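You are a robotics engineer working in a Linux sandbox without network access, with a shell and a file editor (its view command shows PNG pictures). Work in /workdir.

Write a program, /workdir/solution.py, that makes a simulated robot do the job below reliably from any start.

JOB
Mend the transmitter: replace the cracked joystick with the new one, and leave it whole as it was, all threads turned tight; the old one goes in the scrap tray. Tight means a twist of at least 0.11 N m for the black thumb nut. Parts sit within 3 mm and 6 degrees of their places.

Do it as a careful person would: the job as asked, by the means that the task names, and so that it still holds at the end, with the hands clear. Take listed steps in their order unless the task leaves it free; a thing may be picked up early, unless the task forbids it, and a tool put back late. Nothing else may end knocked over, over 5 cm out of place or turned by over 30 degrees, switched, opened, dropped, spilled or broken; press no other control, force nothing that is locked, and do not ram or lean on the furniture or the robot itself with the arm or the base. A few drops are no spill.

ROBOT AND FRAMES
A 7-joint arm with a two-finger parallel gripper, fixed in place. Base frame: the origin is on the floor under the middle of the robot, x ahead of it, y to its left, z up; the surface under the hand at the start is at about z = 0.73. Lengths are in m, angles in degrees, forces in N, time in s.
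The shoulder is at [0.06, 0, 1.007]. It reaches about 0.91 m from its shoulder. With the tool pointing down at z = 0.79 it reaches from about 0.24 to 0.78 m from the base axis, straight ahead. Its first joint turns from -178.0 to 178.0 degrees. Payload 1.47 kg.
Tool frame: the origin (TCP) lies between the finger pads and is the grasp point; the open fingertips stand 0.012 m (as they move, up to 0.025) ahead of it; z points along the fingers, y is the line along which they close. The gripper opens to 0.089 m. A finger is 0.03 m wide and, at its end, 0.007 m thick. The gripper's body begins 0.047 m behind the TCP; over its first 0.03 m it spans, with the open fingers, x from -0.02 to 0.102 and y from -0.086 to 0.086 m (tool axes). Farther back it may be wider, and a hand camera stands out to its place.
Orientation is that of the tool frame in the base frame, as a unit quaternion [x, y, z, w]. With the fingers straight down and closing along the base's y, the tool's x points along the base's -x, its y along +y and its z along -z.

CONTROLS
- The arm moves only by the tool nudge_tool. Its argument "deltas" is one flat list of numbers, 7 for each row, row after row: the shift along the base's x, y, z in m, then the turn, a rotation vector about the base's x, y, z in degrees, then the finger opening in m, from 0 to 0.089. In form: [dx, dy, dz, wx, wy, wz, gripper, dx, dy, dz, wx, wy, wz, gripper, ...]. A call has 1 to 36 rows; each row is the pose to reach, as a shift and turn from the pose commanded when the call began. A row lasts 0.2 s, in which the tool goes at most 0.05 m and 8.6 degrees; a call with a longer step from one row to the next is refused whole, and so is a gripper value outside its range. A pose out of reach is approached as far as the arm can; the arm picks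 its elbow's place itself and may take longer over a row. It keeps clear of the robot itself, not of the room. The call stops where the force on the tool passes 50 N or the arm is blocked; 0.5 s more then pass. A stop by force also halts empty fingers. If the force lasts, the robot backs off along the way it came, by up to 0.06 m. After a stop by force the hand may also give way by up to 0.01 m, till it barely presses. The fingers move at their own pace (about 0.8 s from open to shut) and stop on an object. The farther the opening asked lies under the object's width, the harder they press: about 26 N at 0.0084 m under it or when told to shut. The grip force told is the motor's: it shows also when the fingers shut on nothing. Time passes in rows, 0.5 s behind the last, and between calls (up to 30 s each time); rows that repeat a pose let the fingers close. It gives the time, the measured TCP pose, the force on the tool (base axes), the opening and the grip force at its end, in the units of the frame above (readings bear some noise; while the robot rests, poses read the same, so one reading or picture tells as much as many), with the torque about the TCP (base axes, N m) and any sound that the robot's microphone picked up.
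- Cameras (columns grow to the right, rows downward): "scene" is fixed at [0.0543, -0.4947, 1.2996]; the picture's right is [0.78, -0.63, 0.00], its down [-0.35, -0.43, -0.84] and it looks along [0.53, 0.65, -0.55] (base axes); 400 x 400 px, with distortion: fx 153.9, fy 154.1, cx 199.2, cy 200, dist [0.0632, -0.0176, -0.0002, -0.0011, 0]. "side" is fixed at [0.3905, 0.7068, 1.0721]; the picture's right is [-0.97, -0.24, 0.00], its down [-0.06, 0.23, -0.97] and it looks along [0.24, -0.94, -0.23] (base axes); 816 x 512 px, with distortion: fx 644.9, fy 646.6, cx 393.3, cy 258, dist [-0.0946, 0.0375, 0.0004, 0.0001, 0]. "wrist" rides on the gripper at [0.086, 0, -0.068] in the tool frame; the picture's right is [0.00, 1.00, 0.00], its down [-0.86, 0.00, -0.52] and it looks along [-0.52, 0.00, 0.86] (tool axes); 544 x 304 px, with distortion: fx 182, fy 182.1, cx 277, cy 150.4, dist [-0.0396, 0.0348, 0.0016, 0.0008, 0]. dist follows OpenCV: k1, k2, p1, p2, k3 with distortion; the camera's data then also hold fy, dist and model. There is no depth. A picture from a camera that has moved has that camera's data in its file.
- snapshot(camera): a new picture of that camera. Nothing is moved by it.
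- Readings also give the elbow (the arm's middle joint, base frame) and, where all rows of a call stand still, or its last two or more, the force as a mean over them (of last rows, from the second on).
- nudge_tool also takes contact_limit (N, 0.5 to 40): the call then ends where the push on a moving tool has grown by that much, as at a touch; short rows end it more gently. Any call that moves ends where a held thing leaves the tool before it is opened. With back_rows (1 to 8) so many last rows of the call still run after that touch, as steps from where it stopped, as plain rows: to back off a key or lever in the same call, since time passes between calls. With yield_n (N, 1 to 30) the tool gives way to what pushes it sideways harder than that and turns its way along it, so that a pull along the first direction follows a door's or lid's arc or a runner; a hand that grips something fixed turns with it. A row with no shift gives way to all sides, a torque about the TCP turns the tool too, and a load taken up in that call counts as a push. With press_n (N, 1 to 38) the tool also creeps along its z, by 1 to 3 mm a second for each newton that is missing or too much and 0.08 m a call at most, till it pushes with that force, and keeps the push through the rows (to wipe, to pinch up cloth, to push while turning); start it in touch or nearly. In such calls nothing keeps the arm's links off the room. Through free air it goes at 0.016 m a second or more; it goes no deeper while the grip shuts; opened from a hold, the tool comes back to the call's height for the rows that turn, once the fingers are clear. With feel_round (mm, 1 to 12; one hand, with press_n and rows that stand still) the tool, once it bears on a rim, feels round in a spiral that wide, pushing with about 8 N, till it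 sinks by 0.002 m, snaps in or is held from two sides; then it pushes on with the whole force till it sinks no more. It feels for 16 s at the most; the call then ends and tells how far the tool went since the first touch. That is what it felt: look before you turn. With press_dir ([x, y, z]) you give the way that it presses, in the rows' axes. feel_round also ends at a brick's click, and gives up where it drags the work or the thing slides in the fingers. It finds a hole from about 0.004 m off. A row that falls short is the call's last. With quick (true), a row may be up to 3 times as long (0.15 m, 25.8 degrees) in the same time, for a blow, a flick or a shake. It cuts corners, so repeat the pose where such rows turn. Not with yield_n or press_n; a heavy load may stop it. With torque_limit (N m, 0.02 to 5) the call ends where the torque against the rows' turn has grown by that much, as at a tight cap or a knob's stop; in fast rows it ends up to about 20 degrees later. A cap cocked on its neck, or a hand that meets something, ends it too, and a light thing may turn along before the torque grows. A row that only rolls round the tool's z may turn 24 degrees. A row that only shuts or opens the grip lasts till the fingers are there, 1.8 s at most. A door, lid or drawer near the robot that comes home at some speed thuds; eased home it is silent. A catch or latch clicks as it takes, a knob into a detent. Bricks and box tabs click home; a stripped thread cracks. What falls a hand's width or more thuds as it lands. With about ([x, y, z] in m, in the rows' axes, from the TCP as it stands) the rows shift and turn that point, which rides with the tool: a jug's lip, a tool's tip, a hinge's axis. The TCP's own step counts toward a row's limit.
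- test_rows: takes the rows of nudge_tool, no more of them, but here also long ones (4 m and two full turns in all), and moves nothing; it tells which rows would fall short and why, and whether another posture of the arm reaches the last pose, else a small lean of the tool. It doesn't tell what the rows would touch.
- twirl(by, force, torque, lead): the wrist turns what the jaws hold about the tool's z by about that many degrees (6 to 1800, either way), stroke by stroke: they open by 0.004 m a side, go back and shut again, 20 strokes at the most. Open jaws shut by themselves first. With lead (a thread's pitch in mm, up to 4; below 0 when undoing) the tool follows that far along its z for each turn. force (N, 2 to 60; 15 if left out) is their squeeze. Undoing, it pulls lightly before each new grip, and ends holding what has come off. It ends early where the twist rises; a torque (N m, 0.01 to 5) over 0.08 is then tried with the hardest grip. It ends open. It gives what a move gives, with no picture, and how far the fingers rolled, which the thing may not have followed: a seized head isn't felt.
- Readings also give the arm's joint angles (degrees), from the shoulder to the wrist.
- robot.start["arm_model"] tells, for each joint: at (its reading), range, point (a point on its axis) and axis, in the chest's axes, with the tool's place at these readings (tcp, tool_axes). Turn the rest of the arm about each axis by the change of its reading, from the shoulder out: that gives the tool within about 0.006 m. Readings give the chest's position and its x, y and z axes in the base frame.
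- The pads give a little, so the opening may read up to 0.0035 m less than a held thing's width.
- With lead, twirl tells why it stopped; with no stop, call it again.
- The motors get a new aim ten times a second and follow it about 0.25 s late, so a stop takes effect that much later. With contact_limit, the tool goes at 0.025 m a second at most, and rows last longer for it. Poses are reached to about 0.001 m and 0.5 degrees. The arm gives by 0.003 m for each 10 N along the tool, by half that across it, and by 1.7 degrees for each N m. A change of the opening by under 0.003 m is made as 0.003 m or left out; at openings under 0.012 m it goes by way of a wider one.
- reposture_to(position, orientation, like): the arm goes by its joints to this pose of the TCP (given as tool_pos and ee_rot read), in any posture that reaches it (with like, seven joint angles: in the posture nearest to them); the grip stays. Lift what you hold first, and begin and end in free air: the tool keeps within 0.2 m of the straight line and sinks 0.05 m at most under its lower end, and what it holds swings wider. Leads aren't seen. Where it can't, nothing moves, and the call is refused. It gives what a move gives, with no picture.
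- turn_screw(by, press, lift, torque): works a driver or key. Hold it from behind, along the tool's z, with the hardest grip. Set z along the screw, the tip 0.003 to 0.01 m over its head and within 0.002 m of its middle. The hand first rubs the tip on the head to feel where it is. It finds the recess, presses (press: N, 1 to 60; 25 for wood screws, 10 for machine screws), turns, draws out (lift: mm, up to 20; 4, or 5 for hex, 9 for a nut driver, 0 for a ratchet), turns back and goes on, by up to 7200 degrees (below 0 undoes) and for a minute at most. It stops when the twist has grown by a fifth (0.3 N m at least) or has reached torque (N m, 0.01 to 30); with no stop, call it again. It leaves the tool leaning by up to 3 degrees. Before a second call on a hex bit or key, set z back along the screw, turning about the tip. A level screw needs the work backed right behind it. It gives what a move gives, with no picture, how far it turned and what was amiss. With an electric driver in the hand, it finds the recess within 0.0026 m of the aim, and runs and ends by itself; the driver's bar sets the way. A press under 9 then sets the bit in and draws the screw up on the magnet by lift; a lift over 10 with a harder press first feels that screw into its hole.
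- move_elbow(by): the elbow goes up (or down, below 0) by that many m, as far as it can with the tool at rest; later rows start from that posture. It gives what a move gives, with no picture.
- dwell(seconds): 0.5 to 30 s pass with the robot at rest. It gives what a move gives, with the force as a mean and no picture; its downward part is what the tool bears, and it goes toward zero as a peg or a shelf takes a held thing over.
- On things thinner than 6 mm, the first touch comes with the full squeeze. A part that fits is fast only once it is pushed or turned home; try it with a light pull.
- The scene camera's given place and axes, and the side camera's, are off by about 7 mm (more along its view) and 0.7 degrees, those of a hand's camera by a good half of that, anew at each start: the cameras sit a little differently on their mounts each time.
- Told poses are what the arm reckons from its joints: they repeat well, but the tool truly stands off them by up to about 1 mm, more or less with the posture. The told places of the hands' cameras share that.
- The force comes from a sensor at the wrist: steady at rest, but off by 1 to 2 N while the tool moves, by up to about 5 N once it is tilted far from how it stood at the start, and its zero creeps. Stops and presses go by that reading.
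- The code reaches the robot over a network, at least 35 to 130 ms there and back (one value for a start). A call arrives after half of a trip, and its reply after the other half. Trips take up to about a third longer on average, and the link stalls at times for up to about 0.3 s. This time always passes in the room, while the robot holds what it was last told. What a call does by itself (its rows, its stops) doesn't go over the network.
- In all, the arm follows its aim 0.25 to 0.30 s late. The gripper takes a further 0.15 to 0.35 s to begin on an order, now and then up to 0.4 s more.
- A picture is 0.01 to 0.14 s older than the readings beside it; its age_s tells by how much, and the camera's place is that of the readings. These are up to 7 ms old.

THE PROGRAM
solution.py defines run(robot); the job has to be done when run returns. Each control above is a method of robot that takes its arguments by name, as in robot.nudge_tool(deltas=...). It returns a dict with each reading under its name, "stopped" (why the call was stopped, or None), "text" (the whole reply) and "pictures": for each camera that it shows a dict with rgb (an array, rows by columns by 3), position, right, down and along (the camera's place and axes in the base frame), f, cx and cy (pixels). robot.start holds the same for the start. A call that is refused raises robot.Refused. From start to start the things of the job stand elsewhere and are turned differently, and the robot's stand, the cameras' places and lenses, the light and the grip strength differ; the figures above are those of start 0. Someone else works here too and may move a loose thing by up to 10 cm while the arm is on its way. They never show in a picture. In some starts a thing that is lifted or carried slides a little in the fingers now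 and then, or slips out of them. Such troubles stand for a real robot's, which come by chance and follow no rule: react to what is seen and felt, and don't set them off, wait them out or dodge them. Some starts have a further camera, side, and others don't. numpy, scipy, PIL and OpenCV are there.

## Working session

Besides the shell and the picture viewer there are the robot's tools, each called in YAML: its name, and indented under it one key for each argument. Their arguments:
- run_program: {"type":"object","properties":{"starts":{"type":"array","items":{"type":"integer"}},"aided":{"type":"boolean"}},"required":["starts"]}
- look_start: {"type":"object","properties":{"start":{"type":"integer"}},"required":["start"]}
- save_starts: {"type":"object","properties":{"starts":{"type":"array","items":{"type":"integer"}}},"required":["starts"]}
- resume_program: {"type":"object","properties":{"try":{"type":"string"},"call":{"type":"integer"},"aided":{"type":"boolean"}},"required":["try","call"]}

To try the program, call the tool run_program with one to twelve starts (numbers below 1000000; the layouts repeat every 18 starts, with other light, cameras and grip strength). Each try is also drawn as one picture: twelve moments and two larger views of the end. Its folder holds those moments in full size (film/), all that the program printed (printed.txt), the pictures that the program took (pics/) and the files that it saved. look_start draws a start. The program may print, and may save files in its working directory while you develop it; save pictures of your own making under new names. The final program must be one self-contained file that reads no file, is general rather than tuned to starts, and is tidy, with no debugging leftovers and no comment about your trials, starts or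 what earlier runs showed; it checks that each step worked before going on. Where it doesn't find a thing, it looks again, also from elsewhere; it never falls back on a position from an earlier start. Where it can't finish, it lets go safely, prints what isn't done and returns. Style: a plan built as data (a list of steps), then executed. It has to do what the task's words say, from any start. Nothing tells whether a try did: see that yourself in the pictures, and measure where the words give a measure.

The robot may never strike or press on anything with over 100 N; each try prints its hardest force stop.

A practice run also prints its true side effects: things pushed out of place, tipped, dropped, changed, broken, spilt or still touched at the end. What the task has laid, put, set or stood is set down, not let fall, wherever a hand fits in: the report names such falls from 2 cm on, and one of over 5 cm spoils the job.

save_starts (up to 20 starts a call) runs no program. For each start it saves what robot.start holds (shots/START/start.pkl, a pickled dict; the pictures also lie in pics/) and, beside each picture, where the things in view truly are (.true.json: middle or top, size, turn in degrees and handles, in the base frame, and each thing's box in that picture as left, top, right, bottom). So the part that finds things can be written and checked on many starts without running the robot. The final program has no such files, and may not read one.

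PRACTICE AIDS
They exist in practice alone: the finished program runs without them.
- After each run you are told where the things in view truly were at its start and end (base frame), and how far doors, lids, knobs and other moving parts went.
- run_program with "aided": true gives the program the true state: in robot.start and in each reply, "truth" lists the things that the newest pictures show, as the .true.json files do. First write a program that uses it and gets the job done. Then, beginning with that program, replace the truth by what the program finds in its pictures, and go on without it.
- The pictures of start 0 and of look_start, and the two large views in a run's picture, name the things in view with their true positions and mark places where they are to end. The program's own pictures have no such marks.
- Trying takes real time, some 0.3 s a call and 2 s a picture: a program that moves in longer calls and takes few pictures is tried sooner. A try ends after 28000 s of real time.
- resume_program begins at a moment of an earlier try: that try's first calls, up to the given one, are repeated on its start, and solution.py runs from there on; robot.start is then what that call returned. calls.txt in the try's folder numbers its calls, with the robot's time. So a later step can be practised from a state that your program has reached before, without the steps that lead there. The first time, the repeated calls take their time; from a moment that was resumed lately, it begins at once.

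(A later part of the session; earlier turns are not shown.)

run_program:
  starts: [7,9,2,14,11]
  aided: true

```text
start 7: the program ran to its end; ended at 1618 s after 792 calls; force stops 0; side effects: none; picture: runs/026_start7/film.png
truly, at the start (base frame, m): new joystick middle [0.54, 0.266, 0.758], turned -17.0 degrees; joystick middle [0.622, 0.052, 0.782], turned -90.0 degrees; orange face plate middle [0.622, 0.09, 0.785], turned -90.0 degrees; black thumb nut middle [0.622, 0.165, 0.789], turned -90.0 degrees; black thumb nut middle [0.622, 0.015, 0.789], turned -90.0 degrees; cracked joystick middle [0.622, 0.128, 0.782], turned -90.0 degrees; scrap tray inside top [0.562, -0.142, 0.733], turned -87.0 degrees; grey transmitter middle [0.616, 0.09, 0.765], turned -90.0 degrees; scrap tray middle [0.562, -0.142, 0.742], turned -87.0 degrees
truly, at the end (base frame, m): new joystick middle [0.54, 0.266, 0.758], turned -17.0 degrees; joystick middle [0.623, 0.053, 0.782], turned -90.0 degrees; orange face plate middle [0.622, 0.091, 0.785], turned -90.0 degrees; black thumb nut middle [0.469, 0.099, 0.738], turned -147.0 degrees; black thumb nut middle [0.623, 0.016, 0.789], turned -90.0 degrees; cracked joystick middle [0.623, 0.129, 0.782], turned -90.0 degrees; scrap tray inside top [0.562, -0.142, 0.733], turned -87.0 degrees; grey transmitter middle [0.616, 0.091, 0.765], turned -90.0 degrees; scrap tray middle [0.562, -0.142, 0.742], turned -87.0 degrees; transmitter leaflet middle [0.898, 0.083, 0.863], turned -94.0 degrees
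[67] DEV DROP at -2 79
[67] trouble: dropped
[290] trouble: the left nut could not be taken
[416] trouble: the part slipped out of the fingers
  back in hand after 455 calls
[527] DEV DROP at -91 -14
[527] trouble: dropped
  back in hand after 42 calls
[574] DEV DROP at -30 74
[574] trouble: dropped
[623] trouble: the left nut came to rest on something
[630] trouble: the left nut came to rest on something
[632] trouble: the arm fell short
  back in hand after 79 calls
[658] DEV DROP at -37 61
[658] trouble: dropped
[707] trouble: the left nut came to rest on something
[713] trouble: the hand met something on its way down
[718] trouble: the hand met something on its way down
[723] trouble: the hand met something on its way down
[728] trouble: the hand met something on its way down
[733] trouble: the hand met something on its way down
[738] trouble: the hand met something on its way down
[742] trouble: the part slipped out of the fingers
[765] trouble: the arm fell short
[767] trouble: the arm fell short
[769] trouble: the arm fell short
[771] trouble: the arm fell short
[786] trouble: the arm fell short
[788] trouble: the arm fell short
[790] trouble: the arm fell short
[792] trouble: the arm fell short
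[792] not done: fall; fall; take the left nut off

start 9: the program ran to its end; ended at 996 s after 491 calls; force stops 0; side effects: none; picture: runs/026_start9/film.png
truly, at the start (base frame, m): new joystick middle [0.513, -0.289, 0.758], turned 171.0 degrees; joystick middle [0.441, -0.509, 0.782], turned -135.0 degrees; orange face plate middle [0.468, -0.482, 0.785], turned -135.0 degrees; black thumb nut middle [0.521, -0.429, 0.789], turned -135.0 degrees; black thumb nut middle [0.415, -0.535, 0.789], turned -135.0 degrees; cracked joystick middle [0.495, -0.455, 0.782], turned -135.0 degrees; scrap tray inside top [0.25, -0.704, 0.733], turned -135.0 degrees; grey transmitter middle [0.464, -0.478, 0.765], turned -135.0 degrees
truly, at the end (base frame, m): new joystick middle [0.513, -0.289, 0.758], turned 171.0 degrees; joystick middle [0.442, -0.509, 0.782], turned -135.0 degrees; orange face plate middle [0.468, -0.482, 0.785], turned -135.0 degrees; black thumb nut middle [0.401, -0.331, 0.736], turned 114.0 degrees; black thumb nut middle [0.416, -0.535, 0.789], turned -135.0 degrees; cracked joystick middle [0.495, -0.455, 0.782], turned -135.0 degrees; scrap tray inside top [0.25, -0.704, 0.733], turned -135.0 degrees; grey transmitter middle [0.464, -0.478, 0.765], turned -135.0 degrees; transmitter leaflet middle [0.561, -0.712, 0.863], turned -140.0 degrees; scrap tray middle [0.25, -0.704, 0.742], turned -135.0 degrees
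[66] trouble: the part slipped out of the fingers
[112] DEV DROP at -103 66
[112] trouble: dropped
[153] trouble: the part slipped out of the fingers
[196] trouble: the part slipped out of the fingers
  back in hand after 142 calls
[259] DEV DROP at -22 75
[259] trouble: dropped
  back in hand after 42 calls
[306] DEV DROP at -109 70
[306] trouble: dropped
  back in hand after 58 calls
[369] DEV DROP at -6 72
[369] trouble: dropped
[371] trouble: the arm fell short
[374] trouble: the arm fell short
[376] trouble: the arm fell short
[385] trouble: the arm fell short
[387] trouble: the arm fell short
[389] trouble: the arm fell short
[391] trouble: the arm fell short
[392] trouble: the arm fell short
  back in hand after 66 calls
[440] DEV DROP at -89 -71
[440] trouble: dropped
  back in hand after 42 calls
[491] done: the transmitter is mended

start 2: the program ran to its end; ended at 932 s after 448 calls; force stops 0; side effects: trainer nut0 is still touched; picture: runs/026_start2/film.png
truly, at the start (base frame, m): new joystick middle [0.765, -0.304, 0.758], turned -97.0 degrees; joystick middle [0.583, -0.439, 0.782], turned -135.0 degrees; orange face plate middle [0.609, -0.412, 0.785], turned -135.0 degrees; black thumb nut middle [0.662, -0.359, 0.789], turned -135.0 degrees; black thumb nut middle [0.556, -0.465, 0.789], turned -135.0 degrees; cracked joystick middle [0.636, -0.385, 0.782], turned -135.0 degrees; scrap tray inside top [0.353, -0.549, 0.733], turned -145.0 degrees; grey transmitter middle [0.605, -0.407, 0.765], turned -135.0 degrees; scrap tray middle [0.353, -0.549, 0.742], turned -145.0 degrees
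truly, at the end (base frame, m): new joystick middle [0.765, -0.304, 0.758], turned -97.0 degrees; joystick middle [0.583, -0.439, 0.782], turned -135.0 degrees; orange face plate middle [0.61, -0.412, 0.785], turned -135.0 degrees; black thumb nut middle [0.538, -0.264, 0.931], turned 177.0 degrees; black thumb nut middle [0.557, -0.465, 0.789], turned -135.0 degrees; cracked joystick middle [0.636, -0.385, 0.782], turned -135.0 degrees; scrap tray inside top [0.353, -0.549, 0.733], turned -145.0 degrees; grey transmitter middle [0.605, -0.408, 0.765], turned -135.0 degrees; transmitter leaflet middle [0.764, -0.565, 0.863], turned -137.0 degrees; scrap tray middle [0.353, -0.549, 0.742], turned -145.0 degrees
[68] DEV DROP at -2 73
[68] trouble: dropped
  back in hand after 105 calls
[178] DEV DROP at -94 3
[178] trouble: dropped
  back in hand after 106 calls
[289] DEV DROP at -28 66
[289] trouble: dropped
[418] trouble: row 1 steps farther than a row can; nothing moved
[420] trouble: the arm fell short
[422] trouble: it found no way there; nothing moved
[424] trouble: the arm fell short
[426] trouble: the arm fell short
[428] trouble: it found no way there; nothing moved
[430] trouble: the arm fell short
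[432] trouble: it found no way there; nothing moved
[434] trouble: the arm fell short
[436] trouble: it found no way there; nothing moved
[438] trouble: the arm fell short
[440] trouble: it found no way there; nothing moved
[442] trouble: the arm fell short
[444] trouble: it found no way there; nothing moved
[446] trouble: the arm fell short
[448] trouble: it found no way there; nothing moved
[448] not done: fall; fall; fall; take the left nut off

start 14: the program ran to its end; ended at 1101 s after 497 calls; force stops 0; side effects: none; picture: runs/026_start14/film.png
truly, at the start (base frame, m): new joystick middle [0.46, 0.116, 0.758], turned 12.0 degrees; joystick middle [0.622, -0.098, 0.782], turned -90.0 degrees; orange face plate middle [0.622, -0.06, 0.785], turned -90.0 degrees; black thumb nut middle [0.622, 0.015, 0.789], turned -90.0 degrees; black thumb nut middle [0.622, -0.135, 0.789], turned -90.0 degrees; cracked joystick middle [0.622, -0.022, 0.782], turned -90.0 degrees; scrap tray inside top [0.682, -0.315, 0.733], turned -66.0 degrees; scrap tray middle [0.682, -0.315, 0.742], turned -66.0 degrees; grey transmitter middle [0.616, -0.06, 0.765], turned -90.0 degrees
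truly, at the end (base frame, m): new joystick middle [0.46, 0.116, 0.758], turned 12.0 degrees; joystick middle [0.622, -0.098, 0.782], turned -90.0 degrees; orange face plate middle [0.622, -0.06, 0.785], turned -90.0 degrees; black thumb nut middle [0.474, 0.0, 0.736], turned 67.0 degrees; black thumb nut middle [0.622, -0.135, 0.789], turned -90.0 degrees; cracked joystick middle [0.622, -0.022, 0.782], turned -90.0 degrees; scrap tray inside top [0.682, -0.315, 0.733], turned -66.0 degrees; grey transmitter middle [0.616, -0.06, 0.765], turned -90.0 degrees; scrap tray middle [0.682, -0.315, 0.742], turned -66.0 degrees; transmitter leaflet middle [0.886, -0.048, 0.863], turned -89.0 degrees
[48] DEV DROP at -91 -6
[48] trouble: dropped
  back in hand after 109 calls
[162] DEV DROP at -108 3
[162] trouble: dropped
  back in hand after 106 calls
[273] DEV DROP at -105 50
[273] trouble: dropped
  back in hand after 42 calls
[320] DEV DROP at -32 67
[320] trouble: dropped
  back in hand after 104 calls
[429] DEV DROP at -31 70
[429] trouble: dropped
  back in hand after 59 calls
[497] done: the transmitter is mended

start 11: the program ran to its end; ended at 1201 s after 547 calls; force stops 0; side effects: trainer nut0 is still touched; picture: runs/026_start11/film.png
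truly, at the start (base frame, m): new joystick middle [0.499, -0.217, 0.758], turned -120.0 degrees; joystick middle [0.476, -0.545, 0.782], turned -135.0 degrees; orange face plate middle [0.503, -0.518, 0.785], turned -135.0 degrees; black thumb nut middle [0.556, -0.465, 0.789], turned -135.0 degrees; black thumb nut middle [0.45, -0.571, 0.789], turned -135.0 degrees; cracked joystick middle [0.53, -0.491, 0.782], turned -135.0 degrees; scrap tray inside top [0.235, -0.648, 0.733], turned -117.0 degrees; grey transmitter middle [0.499, -0.513, 0.765], turned -135.0 degrees
truly, at the end (base frame, m): new joystick middle [0.499, -0.217, 0.758], turned -120.0 degrees; joystick middle [0.477, -0.544, 0.782], turned -135.0 degrees; orange face plate middle [0.503, -0.517, 0.785], turned -135.0 degrees; black thumb nut middle [0.428, -0.381, 0.932], turned -65.0 degrees; black thumb nut middle [0.451, -0.57, 0.789], turned -135.0 degrees; cracked joystick middle [0.53, -0.491, 0.782], turned -135.0 degrees; scrap tray inside top [0.235, -0.648, 0.733], turned -117.0 degrees; grey transmitter middle [0.499, -0.513, 0.765], turned -135.0 degrees; scrap tray middle [0.235, -0.648, 0.742], turned -117.0 degrees
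[47] DEV DROP at -103 43
[47] trouble: dropped
  back in hand after 106 calls
[158] DEV DROP at 2 78
[158] trouble: dropped
  back in hand after 157 calls
[320] DEV DROP at -25 65
[320] trouble: dropped
  back in hand after 42 calls
[367] DEV DROP at -112 -51
[367] trouble: dropped
  back in hand after 99 calls
[471] DEV DROP at -91 79
[471] trouble: dropped
[517] trouble: the arm fell short
[519] trouble: it found no way there; nothing moved
[521] trouble: the arm fell short
[523] trouble: it found no way there; nothing moved
[525] trouble: the arm fell short
[527] trouble: it found no way there; nothing moved
[529] trouble: the arm fell short
[531] trouble: it found no way there; nothing moved
[533] trouble: the arm fell short
[535] trouble: it found no way there; nothing moved
[537] trouble: the arm fell short
[539] trouble: it found no way there; nothing moved
[541] trouble: the arm fell short
[543] trouble: it found no way there; nothing moved
[545] trouble: the arm fell short
[547] trouble: it found no way there; nothing moved
[547] not done: fall; take the left nut off
```

```bash
cd /workdir; wc -l src/*.py; cat src/b_arm.py
```

```text
   478 src/a_vision.py
   219 src/b_arm.py
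   875 src/c_job.py
  1572 src/prog.py
  3144 total


# ---------------------------------------------------------------- the table

class Block(namedtuple("Block", "pose half height")):
    """A box that stands on its pose."""

    def _beyond(self, points):
        local = carried(inverse(self.pose), points) - self.height / 2 * UP
        return np.abs(local) - (*self.half, self.height / 2)

    def distance(self, points):
        """How far points lie outside the box; below zero inside it."""
        beyond = self._beyond(points)
        return np.linalg.norm(np.maximum(beyond, 0), axis=-1) + np.minimum(beyond.max(-1), 0)

    def beside(self, points):
        """How far points lie beside the box, seen along its height."""
        return np.linalg.norm(np.maximum(self._beyond(points)[..., :2], 0), axis=-1)

    def points(self, step=1.0):
        return carried(self.pose, lattice((*-np.array(self.half), 0), (*self.half, self.height), step))


def lattice(low, high, step):
    """Points that fill the box between two corners, at most a step apart."""
    axes = (np.linspace(a, b, math.ceil(abs(b - a) / step) + 1) for a, b in zip(low, high))
    return np.stack(np.meshgrid(*axes), -1).reshape(-1, 3)


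def table_colour(rgb, reference):
    """Where the colours are the table's, in light or in soft shade."""
    total = rgb.sum(-1, keepdims=True) + 1e-6
    alike = np.linalg.norm(rgb / total - reference / reference.sum(), axis=-1) < 0.045
    return alike & (np.abs(total[..., 0] / reference.sum() - 0.95) < 0.45)


class TableMap:
    """Where the table is free of unknown things; each of these is taken to rise steeply from its rim."""

    CELL = 0.005

    def __init__(self, views, z, known=()):
        self.points = grid_of(flat(0.4, 0, z), (0.7, 1.0), self.CELL)
        self.radius = np.linalg.norm(self.points[..., :2] - SHOULDER[:2], axis=-1)
        free = np.zeros(self.radius.shape, bool)
        for view in views:
            rgb, seen = view.colours(self.points)
            colour = np.median(rgb[seen & (np.abs(self.radius - 0.52) < 0.15)], 0)
            free |= seen & table_colour(cv2.blur(rgb, (2, 2)), colour)
        for block in known:
            free |= block.beside(self.points) < 0.025
        self.free = cv2.morphologyEx(free.astype(np.uint8), cv2.MORPH_CLOSE, np.ones((3, 3), np.uint8)) > 0
        self.room = self._depth(self.free)
        self.relief = z + np.clip(1.5 * (self._depth(~self.free) - self.room + 0.01), 0, 0.3)

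    def _depth(self, mask):
        return cv2.distanceTransform(mask.astype(np.uint8), cv2.DIST_L2, 5) * self.CELL

    def cells(self, points):
        cells = np.round((points[..., 1::-1] - self.points[0, 0, 1::-1]) / self.CELL).astype(int)
        return tuple(np.moveaxis(np.clip(cells, 0, np.subtract(self.free.shape, 1)), -1, 0))

    def clearance(self, points, blocks):
        """The least distance from points to the table, to unknown things and to blocks."""
        least = np.min(points[:, 2] - self.relief[self.cells(points)])
        low = points[points[:, 2] < self.points[0, 0, 2] + 0.14]
        return min([least] + [block.distance(low).min(initial=1.0) for block in blocks])


# ---------------------------------------------------------------- the hand

def hand_points(gap):
    """Points that fill the fingers, their links, the gripper's body and the wrist, in the tool's frame."""
    finger = np.vstack([lattice((-0.015, gap / 2, -0.01), (0.015, gap / 2 + 0.008, fingertip(gap)), 0.006),
                        lattice((-0.017, gap / 2 + 0.008, -0.04), (0.017, gap / 2 + 0.024, -0.008), 0.009)])
    return np.vstack([finger, finger * (1, -1, 1),
                      lattice((-0.024, -0.088, -0.044), (0.106, 0.088, -0.044), 0.01),
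                      lattice((-0.024, -0.088, -0.077), (0.106, 0.088, -0.06), 0.02),
                      lattice((-0.042, -0.042, -0.29), (0.042, 0.042, -0.09), 0.03)])


def stretch(tool):
    """The distance from the shoulder to the wrist."""
    return np.linalg.norm(carried(tool, (0, 0, -WRIST_TO_TCP)) - SHOULDER)


def drawn_in(tool, reach):
    """A tool pose moved toward the shoulder, at its height, till the wrist is within a reach."""
    wrist = carried(tool, (0, 0, -WRIST_TO_TCP)) - SHOULDER
    share = min(0.0, math.sqrt(reach ** 2 - wrist[2] ** 2) / np.linalg.norm(wrist[:2]) - 1)
    return flat(*share * wrist[:2]) @ tool


def lean_to_reach(position, yaw):
    """The least lean with which the tool gets to a position, or None."""
    return next((lean for lean in range(0, 52, 2) if stretch(pointing_down(position, yaw, lean)) <= WRIST_REACH), None)


# ---------------------------------------------------------------- the arm

class Arm:
    """Moves the tool, and notices when a held thing is lost.

    Rows count from the commanded pose, about which the measured pose scatters; aim follows the
    commanded pose, as the mean of what the readings since the last stop tell of it.
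    """

    ROWS_A_CALL = 36
    WIDE_OPEN = 0.089

    def __init__(self, robot):
        self.robot = robot
        self.opening = self.WIDE_OPEN
        self.held_width = None
        self.tangled = False        # whether a move fell short since the arm was last unfolded
        self._read(robot.start)

    def _read(self, reply, aim=None):
        self.reply, self.gap = reply, reply["finger_gap"]
        self.pose = frame(reply["tool_pos"], Rotation.from_quat(reply["ee_rot"]).as_rotvec(degrees=True))
        if aim is None or reply["stopped"] or np.any(np.greater(mismatch(aim, self.pose), (0.0025, 1.5))):
            self.aim, self.readings = self.pose, 1
        else:
            self.readings = min(self.readings + 1, 5)
            error = inverse(aim) @ self.pose
            self.aim = aim @ frame(error[:3, 3] / self.readings, turn_of(error) / self.readings)
        if self.held_width and not self.grips(self.held_width):
            self.held_width = None
            raise Trouble("the part slipped out of the fingers")
        return reply

    def grips(self, width):
        return abs(self.gap - width) < 0.0045

    def picture(self, mount):
        view = View(self.robot.snapshot(camera="wrist")["pictures"]["wrist"], self.gap, mount)
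        self.pose = view.tool
        return view

    def _follow(self, poses, **options):
        rows = [[*(pose[:3, 3] - self.aim[:3, 3]), *turn_of(pose @ inverse(self.aim)), self.opening]
                for pose in poses]
        deltas = [float(x) for row in rows for x in row]
        reply = self._read(self.robot.nudge_tool(deltas=deltas, **options), poses[-1])
        if not reply["stopped"] and mismatch(self.pose, poses[-1])[0] > 0.007:
            self.tangled = True
            raise Trouble("the arm fell short")
        return reply

    def path(self, start, goal, step):
        """Steps to a goal; the tool stays in reach, and rolls the way that keeps the last joint off its limits."""
        roll = azimuth(start[:3, 3]) - self.reply["joint angles"][6]
        first = roll + wrapped(yaw_of(start) - roll)
        last = azimuth(goal[:3, 3]) + wrapped(yaw_of(goal) - azimuth(goal[:3, 3]))
        upright = flat(yaw=-first) @ frame(turn=turn_of(start))
        swing = turn_of(inverse(upright) @ flat(yaw=-last) @ goal)
        shift = goal[:3, 3] - start[:3, 3]
        reach = max(WRIST_REACH, stretch(start), stretch(goal))
        least = max(1, np.linalg.norm(shift) / step, (abs(last - first) + np.linalg.norm(swing)) / 8)
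        for count in itertools.count(math.ceil(least)):
            poses = [drawn_in(flat(*start[:3, 3] + part * shift, first + part * (last - first))
                              @ upright @ frame(turn=part * swing), reach) for part in np.linspace(0, 1, count + 1)]
            if all(mismatch(a, b)[0] < 0.045 for a, b in zip(poses, poses[1:])):
                return poses[1:]

    def move(self, goal, step=0.035):
        """Moves through free air."""
        path = self.path(self.aim, goal, step) + [goal]
        for start in range(0, len(path), 20):
            stopped = self._follow(path[start:start + 20])["stopped"]
            if stopped:
                raise Trouble(f"the arm stopped: {stopped}")

    def feel_to(self, goal, step=0.004, force=4.0):
        """Moves slowly and stops at a touch; tells whether there was one."""
        path = self.path(self.aim, goal, step)
        for start in range(0, len(path), self.ROWS_A_CALL):
            if self._follow(path[start:start + self.ROWS_A_CALL], contact_limit=force)["stopped"]:
                return True
        return False

    def feel_round(self):
        """Lets a held part that bears on a rim find its way in."""
        self._read(self.robot.nudge_tool(deltas=([0.0] * 6 + [self.opening]) * 3, press_n=5.0, feel_round=3.0))

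    def jaws(self, opening):
        """Opens or shuts the jaws, with the tool at rest."""
        self.opening, self.held_width = opening, None
        self._follow([self.aim] * 3)

    def grip(self, width):
        self.jaws(0.0)
        if not self.grips(width):
            raise Trouble(f"the jaws shut to {self.gap:.4f} m, not on the part")
        self.held_width = width

    def twirl(self, **options):
        self.held_width = None
        reply = self._read(self.robot.twirl(**options))
        self.opening = self.gap
        return reply

    @property
    def twist(self):
        return self.reply["ft_torque"][2]

    def roll(self, by):
        """Turns the tool a little about its z, and gives the twist on it."""
        self._follow([self.aim @ flat(yaw=by)])
        return self.twist

    def unfold_to(self, goal):
        """Goes to a pose high over the table, in the posture with the elbow upright."""
        self.tangled = False
        self._read(self.robot.reposture_to(
            position=[float(x) for x in goal[:3, 3]],
            orientation=[float(x) for x in Rotation.from_matrix(goal[:3, :3]).as_quat()],
            like=[azimuth(goal[:3, 3]), 0, 0, 110, 0, 50, 0]))
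```

```bash
cd /workdir; sed -n 1,420p src/c_job.py
```

```text
# ---------------------------------------------------------------- the parts

# How a kind of part looks.
Look = namedtuple("Look", [
    "outline",              # the edges that show from above when it stands upright
    "body", "marks",        # its silhouette, and the edges on its faces, any way up
    "colour", "colour_z",   # the mask for its patch of colour, and that patch's height in it
    "length", "breadth",    # the ranges for that patch's size, seen from above
    "filled",               # the mask that its silhouette fills
    "sure",                 # the least score that is believed when it lies any way up
    "most_tilt"])           # how far it can tip over in a fall

# How a kind of part is handled.
Kind = namedtuple("Kind", [
    "look",
    "boxes",                # the boxes round it, bottom first: half sizes, underside and top
    "symmetry",             # the least turn about z that leaves it the same
    "width", "opening",     # its width in the jaws; the opening to come down round it in its seat
    "grip", "depth",        # the height of the point that is gripped; how far the fingertips pass it
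    "room", "hover",        # free table round it when put aside; the lift that clears its seat
    "play"])                # the shifts and turns in the jaws that a picture can tell apart

NUT_KIND = Kind(
    Look(NUT, NUT_BODY, NUT_MARKS, stands_out, 0.008, (0.013, 0.036), (0.010, 0.028), is_dark, 0.46, 180),
    boxes=[((0.009, 0.009), 0, NUT_HEIGHT)], symmetry=30, width=0.0172, opening=0.0255,
    grip=0.0065, depth=0.004, room=0.045, hover=0.017, play=(0.004, 0.0005, 1e-5, 0.01, 0.01, 0.01))
PLATE_KIND = Kind(
    Look(PLATE, PLATE_BODY, PLATE_MARKS, is_orange, 0.009, (0.14, 0.22), (0.04, 0.085), is_orange, 0.65, 90),
    boxes=[((0.0285, 0.088), 0, PLATE_THICKNESS), ((0.013, 0.0045), PLATE_THICKNESS, 0.031)],
    symmetry=180, width=0.0087, opening=0.021,
    grip=0.023, depth=0.0073, room=0.05, hover=0.029, play=(0.004, 0.0005, 0.004, 1, 8, 2))
NEW_KIND = Kind(
    Look(joystick_face(TEAL), joystick_body(BLACK, TEAL), joystick_face(TEAL),
         is_teal, 0.029, (0.025, 0.085), (0.02, 0.055), either(is_dark, is_teal), 0.35, 180),
    boxes=[((0.023, 0.023), 0, 0.028), ((0.005, 0.005), 0.028, 0.056)], symmetry=90, width=0.046, opening=0.058,
    grip=0.020, depth=0.0022, room=0.07, hover=0.022, play=(0.004, 0.0005, 0.004, 1, 8, 2))
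OLD_KIND = NEW_KIND._replace(look=Look(
    joystick_face(2 * LIGHT), joystick_body(TAN, TAN), joystick_face(2 * LIGHT),
    is_tan, 0.024, (0.035, 0.095), (0.035, 0.075), either(is_dark, is_tan), 0.33, 180))

# A way to hold a part: the tool's pose in the part's frame, the tool's lean for putting the part
# down, and how much less welcome this is than the plain hold from above.
Hold = namedtuple("Hold", "tool lean cost")
MOST_LEAN = 70
SPINS = [frame(turn=turn) for group in "OI" for turn in Rotation.create_group(group).as_rotvec(degrees=True)]


def blocks_of(kind, pose):
    return [Block(pose @ flat(z=low), half, high - low) for half, low, high in kind.boxes]


def resting(kind, tool, place, lean):
    """The pose of a part, held with a tool pose in its frame, as it touches a place with the tool at a lean."""
    pose = place @ pointing_down((0, 0, 0), 0, lean) @ frame(turn=-turn_of(tool))
    return raised(pose, place[2, 3] - carried(pose, kind.look.body.points)[:, 2].min())


def holds_of(kind):
    """The holds that keep the fingers off the part's foot, and off the table as it is put down.

    The first is the plain one. Most others stand the part up; the rest get it out of a tight spot.
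    """
    hand, foot, holds = hand_points(kind.opening), blocks_of(kind, np.eye(4))[0], []
    attitudes = [(0, pitch) for pitch in (*range(0, 200, 10), *range(-10, -160, -20))]
    if kind is NUT_KIND:
        attitudes += [(90, 0), (-90, 0)]
    offsets = (0, 0.006, 0.0115, -0.006, -0.0115)
    for (tip, pitch), offset, deeper in itertools.product(attitudes, offsets, (0, 0.008)):
        tool = (frame(kind.grip * UP, (tip, 0, 0)) @ pointing_down((0, 0, 0), 0, pitch)
                @ flat(offset, 0, kind.depth + deeper - fingertip(kind.width)))
        for lean in (min(max(pitch, 0), MOST_LEAN), 0):
            pose = resting(kind, tool, np.eye(4), lean)
            if min(carried(pose @ tool, hand)[:, 2].min(), foot.distance(carried(tool, hand)).min()) > 0.0015:
                cost = 3 + 0.01 * lean + 0.06 * tilt_of(pose) + 100 * abs(offset) - 50 * deeper
                holds.append(Hold(tool, lean, cost if holds else 0))
                break
    return holds


def recognise(views, look, seeds, guesses=()):
    """Fits a part that lies any way up, with its patch of colour near one of the seeds."""
    likely = likely_poses(views, look.body, look.filled, seeds, look.colour_z * UP)
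    middle = frame(np.median(look.body.points, 0) * UP)
    guesses = [*guesses, *likely, *(likely[0] @ middle @ spin @ inverse(middle) for spin in SPINS)]
    fits = [fit(views, joined(look.body, look.marks), guess, (0.004,) * 3 + (12,) * 3, (7, 4, 3, 2, 2))
            for guess in guesses if tilt_of(guess) <= look.most_tilt]
    return max(fits, key=lambda found: (found.score - 0.3) * math.sqrt(found.samples))


class Part:
    def __init__(self, name, kind, seat, parking, seated=True):
        self.name, self.kind = name, kind
        self.seat = seat            # its place, in the transmitter's frame
        self.parking = parking      # where it is best put aside, in the same frame
        self.seated = seated
        self.lost = False           # whether it has fallen since it was last seen
        self.pose = None            # where it was last seen or held
        self.holds = holds_of(kind)
        self.hold = self.holds[0]   # how it was last taken
        self.in_hand = None         # its pose in the tool's frame

    @property
    def upright(self):
        return math.radians(tilt_of(self.pose)) * math.hypot(*self.kind.boxes[0][0]) < 0.0035

    @property
    def middle(self):
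        return carried(self.pose, self.kind.look.colour_z * UP)

    def hand_on(self, pose):
        """The tool pose that has the part in the plain hold when it stands at a pose."""
        return pose @ self.holds[0].tool

    def hand_round(self, pose, hold):
        """The tool pose for a hold on the part at a pose, short of the wrist's limit; the jaws square it up."""
        tool = pose @ hold.tool
        roll = wrapped(yaw_of(tool) - azimuth(tool[:3, 3]))
        pivot = carried(pose, self.kind.grip * UP)
        return flat(*pivot, np.clip(roll, -166, 166) - roll) @ flat(*-pivot) @ tool

    def hand_at(self, place, lean):
        """The tool pose at this lean that has the part, as it is held, touch a place."""
        return resting(self.kind, self.hold.tool, place, lean) @ inverse(self.in_hand)


# ---------------------------------------------------------------- the job

class Job:
    TRAVEL = 0.135          # TCP over the table: the empty hand clears all that stands there
    SEEN = 0.6              # the least score of a fit that is believed
    TIGHT = 0.11            # N m

    def __init__(self, robot):
        self.arm = Arm(robot)
        self.mount = np.eye(4)
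        self.table = TABLE_GUESS
        self.case = self.tray = self.sound_seat = self.map = None
        self.overviews, self.close_views = [], []
        self.occupied = []          # places on the table that turned out not to be bare
        self.failed = []            # tool poses of grasps that came to nothing
        self.taken = None
        self.parts = {part.name: part for part in (
            Part("left nut", NUT_KIND, flat(0, STUD_Y, PLATE_THICKNESS), (-0.15, 0.06)),
            Part("right nut", NUT_KIND, flat(0, -STUD_Y, PLATE_THICKNESS), (-0.15, -0.06)),
            Part("plate", PLATE_KIND, flat(), (-0.23, 0)),
            Part("old joystick", OLD_KIND, None, (-0.15, -0.16)),
            Part("new joystick", NEW_KIND, None, (-0.1, 0.19), seated=False))}

    @property
    def held(self):
        return self.taken if self.arm.held_width else None

    # ------------------------------------------------------------ what stands where

    def seat_pose(self, part, turn=0.0):
        return self.case @ part.seat @ flat(yaw=turn)

    def pose_of(self, part):
        return self.seat_pose(part) if part.seated else part.pose

    def case_block(self):
        return Block(self.case @ flat(-0.022, 0, -CASE_HEIGHT), (0.068, 0.093), CASE_HEIGHT)

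    def tray_floor(self):
        return Block(self.tray, (0.055, 0.065), 0.003)

    def blocks(self, but=None):
        """Everything known on the table, as boxes."""
        blocks = [self.case_block(), Block(self.case_block().pose, (0.074, 0.104), 0.024),
                  Block(self.case @ flat(0.06, 0, -0.025), (0.02, 0.006), 0.025)]
        blocks += [Block(self.case @ flat(0, y), (0.003, 0.003), STUD_HEIGHT) for y in (-STUD_Y, STUD_Y)]
        if self.sound_seat is not None:
            blocks += blocks_of(NEW_KIND, self.case @ self.sound_seat)
            blocks += [block for part in self.parts.values() if part is not but and not part.lost
                       and self.pose_of(part) is not None for block in blocks_of(part.kind, self.pose_of(part))]
        if self.tray is not None:
            blocks.append(self.tray_floor())
            for side in (-1, 1):
                blocks += [Block(self.tray @ flat(side * 0.053), (0.002, 0.065), 0.024),
                           Block(self.tray @ flat(0, side * 0.063), (0.055, 0.002), 0.024)]
        return blocks

    def surfaces(self):
        """The boxes on whose tops a loose part may lie, lowest first."""
        tops = [Block(flat(z=self.table), (2.0, 2.0), 0.0)]
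        if self.tray is not None:
            tops.append(self.tray_floor())
        tops.append(self.case_block())
        if self.parts["plate"].seated:
            tops.append(blocks_of(PLATE_KIND, self.case)[0])
        return tops

    def support(self, points):
        """The height of the surface under points."""
        return np.max([(top.pose[2, 3] + top.height) * (top.beside(points) == 0) for top in self.surfaces()], 0)

    def is_twin(self, part, points):
        """Which points lie where another part of the same kind is known to be."""
        twins = [self.pose_of(other) for other in self.parts.values()
                 if other is not part and other.kind is part.kind and not other.lost]
        if part.kind is NEW_KIND:
            twins.append(self.case @ self.sound_seat)
        places = np.reshape([twin[:2, 3] for twin in twins], (-1, 2))
        return np.any(np.linalg.norm(points[..., None, :2] - places, axis=-1) < 0.003 + part.kind.width / 2, -1)

    # ------------------------------------------------------------ moving

    def rise(self):
        if self.arm.pose[2, 3] < self.table + self.TRAVEL - 0.003:
            self.arm.move(at_height(self.arm.aim, self.table + self.TRAVEL), 0.02)

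    def carrying_height(self, goal):
        """The least height of the TCP at which the held part gets over all on its way to a goal."""
        part, start = self.held, self.arm.aim
        load = np.vstack([block.points(0.008) for block in blocks_of(part.kind, part.in_hand)])
        way = [start] + self.arm.path(start, at_height(goal, start[2, 3]), 0.012)
        points = np.vstack([carried(at_height(tool, 0), np.vstack([load, hand_points(self.arm.gap)])) for tool in way])
        height, blocks = self.table + 0.066 - points[:, 2].min(), self.blocks(part)
        while height < self.table + 0.2 and self.map.clearance(points + height * UP, blocks) < 0.008:
            height += 0.004
        return height

    def travel(self, goal):
        """Goes up, across, and stops over a goal. A held part is carried low, so that it cannot fall far."""
        if self.held:
            height = self.carrying_height(goal)
            self.arm.move(at_height(self.arm.aim, max(height, self.arm.aim[2, 3])), 0.02)
            self.arm.move(at_height(goal, max(goal[2, 3], height)), 0.025)
        else:
            self.rise()
            self.arm.move(at_height(goal, max(goal[2, 3], self.table + self.TRAVEL)))

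    def descend(self, goal):
        """Goes down where nothing should be in the way."""
        if self.arm.feel_to(goal) and self.arm.feel_to(goal) and mismatch(self.arm.pose, goal)[0] > 0.003:
            raise Trouble("the hand met something on its way down")

    def lower(self, goal):
        """Lowers the held part till it rests; tells how far over the goal that is."""
        for _ in range(3):
            touched = self.arm.feel_to(raised(goal, -0.004), 0.001, 3.0)
            left = self.arm.pose[2, 3] - goal[2, 3]
            if not touched or left < 0.0015:
                break
        return left

    # ------------------------------------------------------------ looking

    def look(self):
        return self.arm.picture(self.mount)

    def past_held(self, view):
        return view.without(blocks_of(self.held.kind, view.tool @ self.held.in_hand) if self.held else ())

    def overlook(self, angle):
        return pointing_down((*(SHOULDER + 0.56 * heading(angle))[:2], self.table + 0.32), angle, 20)

    def views_from(self, poses):
        """Pictures from tool poses that clear all on the table."""
        self.rise()
        self.arm.opening = Arm.WIDE_OPEN
        views = []
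        for pose in poses:
            self.travel(pose)
            views.append(self.look())
        return views

    def views_round(self, place, distance):
        """Pictures of a place from five sides, from no nearer than is safe."""
        self.rise()
        self.arm.opening = Arm.WIDE_OPEN
        lean = lean_to_reach((*place[:2], self.table + self.TRAVEL), azimuth(place))
        axis = pointing_down(place, azimuth(place), 50 if lean is None else lean)
        blocks, hand = self.blocks(), hand_points(Arm.WIDE_OPEN)
        sweep = np.vstack([carried(axis @ flat(yaw=turn), hand) for turn in range(-144, 145, 12)])
        while distance < 0.2 and self.map.clearance(sweep - distance * axis[:3, 2], blocks) < 0.012:
            distance += 0.006
        way = 1 if self.arm.reply["joint angles"][6] > 0 else -1
        poses = [drawn_in(axis @ flat(z=-distance, yaw=way * turn), WRIST_REACH) for turn in (144, 72, 0, -72, -144)]
        self.travel(poses[0])
        self.descend(poses[0])
        views = []
        for pose in poses:
            self.arm.move(pose)
            views.append(self.look())
        return views

    def track(self, view):
        """Follows the transmitter, which has some play in its cradle."""
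        found = fit([self.past_held(view)], CASE_AND_PLATE if self.parts["plate"].seated else CASE,
                    at_height(self.case, self.table + CASE_HEIGHT), (0.001, 0.001, 0.0004, 0.1, 0.1, 0.7))
        if found.score > self.SEEN:
            self.case = levelled(found.pose)
        return found.score > self.SEEN

    def spot(self, part, view):
        """Seeks a loose part in a picture, where it was and then standing elsewhere; tells whether it is there."""
        kind, look = part.kind, part.kind.look
        if part.pose is not None and not part.upright:
            found = fit([view], joined(look.body, look.marks), part.pose, (0.0015,) * 3 + (2,) * 3)
            return found.score > 0.6 * look.sure or not found.samples
        slack = (0.004, 0.004, 0.0003, 0.1, 0.1, 0.01 if kind is NUT_KIND else 12)

        def best(guesses, least):
            fits = [fit([view], look.outline, guess, slack) for guess in guesses]
            return best_of(found for found in fits if found.score > least and not self.is_twin(part, found.pose[:3, 3]))

        found = best([] if part.pose is None else [part.pose], 0.4)
        if found.score < self.SEEN:
            found = best_of([found, best(
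                [at_height(patch, z) @ flat(yaw=turn)
                 for z in {top.pose[2, 3] + top.height for top in self.surfaces()}
                 for patch in blobs(view, look.colour, z + look.colour_z, look.length, look.breadth)
                 if self.support(patch[:3, 3]) == z for turn in ((0, 30, 60) if kind.symmetry == 90 else (0,))],
                0.75 if kind is NUT_KIND else self.SEEN)])
        if found.pose is not None:
            part.pose = levelled(found.pose)
        return found.pose is not None

    def spot_tray(self, view):
        guesses = [at_height(patch, self.table) @ flat(yaw=turn) for turn in (0, 90)
                   for patch in blobs(view, is_red, self.table + 0.015, (0.10, 0.19), (0.07, 0.16))]
        found = best_of(fit([view], TRAY, guess, (0.008, 0.008, 0.001, 0.1, 0.1, 6), (9, 6, 4, 3, 2))
                        for guess in guesses + ([] if self.tray is None else [self.tray]))
        if found.score > self.SEEN:
            self.tray = at_height(levelled(found.pose), self.table)
        return found.score > self.SEEN

    def search(self, name, spot, last):
        """Looks for a thing from high over its last place, and then from elsewhere."""
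        around = azimuth((self.case if last is None else last)[:3, 3])
        for turn in (0, 25, -25, 55, -55):
            self.travel(self.overlook(around + turn))
            if spot(self.look()):
                return
        raise Trouble(f"the {name} is nowhere to be seen")

    def lying_places(self, part, radius):
        """A grid of the points round a part's last place, just over what lies there, where it may be now."""
        points = self.map.points[self.map.free & (np.linalg.norm(self.map.points - part.middle, axis=-1) < radius)]
        points[:, 2] = self.support(points)
        points = points[~self.is_twin(part, points)]
        return points[:, None] + np.arange(0.005, 0.018 if part.kind is NUT_KIND else 0.06, 0.004)[:, None] * UP

    def by_colour(self, part, views, radius):
        """Yields the rough poses of things that have a part's colour and shape."""
        look = part.kind.look
        seeds = coloured(views, look.colour, self.lying_places(part, radius))
        for _ in range(3):
            rough = recognise(views, look, seeds) if len(seeds) else best_of([])
            if rough.score < 0.6 * look.sure:
                return
            yield rough.pose
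            seeds = seeds[blocks_of(part.kind, rough.pose)[0].distance(seeds) > 0.012]

    def by_change(self, part, views):
        """Yields the places that have darkened since the first pictures, save those where parts were put."""
        points = self.lying_places(part, 0.5)
        votes = darkening(views, self.overviews + self.close_views, points)
        for other in self.parts.values():
            if other is not part and not (other.seated or other.lost):
                votes[blocks_of(other.kind, other.pose)[0].beside(points) < 0.012] = 0
        for _ in range(3):
            if votes.max() < 1.8:
                return
            near = np.linalg.norm(points - points[votes == votes.max()][0], axis=-1) < part.kind.look.length[1] / 2
            yield frame(points[near & (votes > 0.8 * votes.max())].mean(0) - part.kind.look.colour_z * UP)
            votes[near] = 0

    def sightings(self, part):
        """Yields the rough poses of what may be a lost part. A nut is too like other dark things to go by colour first."""
        stands = [view.tool for view in self.overviews + self.close_views]
        if part.kind is NUT_KIND:
            yield from self.by_change(part, self.views_from(stands))
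        yield from self.by_colour(part, self.views_round(np.array([*part.middle[:2], self.table]), 0.15), 0.2)
        yield from self.by_colour(part, self.views_from(stands), 0.5)

    def inspect(self, part):
        """Finds a part that may lie any way up."""
        part.lost = True
        if not any(self.confirm(part, pose) for pose in self.sightings(part)):
            raise Trouble(f"the {part.name} is not seen lying anywhere in a way that it can be taken")

    def confirm(self, part, pose):
        """Looks closely at what may be a fallen part, and tells whether it is."""
        look = part.kind.look
        middle = carried(pose, look.colour_z * UP)
        views = self.views_round(middle, 0.025 + part.kind.boxes[-1][2])
        found = recognise(views, look, lattice(middle - 0.004, middle + 0.004, 0.002), [pose])
        if found.score < look.sure or self.is_twin(part, found.pose[:3, 3]):
            return False
        part.pose, part.lost = found.pose, False
        if part.upright:
            part.pose = levelled(part.pose)
        elif part.kind is NUT_KIND:
            part.pose = part.pose @ flat(yaw=math.degrees(math.atan2(part.pose[2, 1], part.pose[2, 0])))
        return True

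    def locate(self, part):
        """Finds a loose part from where the hand is, or else from elsewhere."""
        if part.lost or not self.spot(part, self.look()):
            self.inspect(part)

    def check_grip(self, view):
        """Measures how a part sits in the plain hold; tells whether it is seen there."""
        part = self.held
        outline, slack = part.kind.look.outline, part.kind.play
        guess = view.tool @ part.in_hand
        found = fit([view], outline, guess, slack)
        if found.score < 0.8:
            found = best_of([found] + [fit([view], outline, guess @ frame((x, 0, 0), (0, turn, 0)), slack)
                                       for x in (-0.008, -0.004, 0.004, 0.008) for turn in (-10, 0, 10)])
        if found.score > 0.5:
            part.pose, part.in_hand = found.pose, inverse(view.tool) @ found.pose
        return found.score > 0.5

    # ------------------------------------------------------------ taking
```

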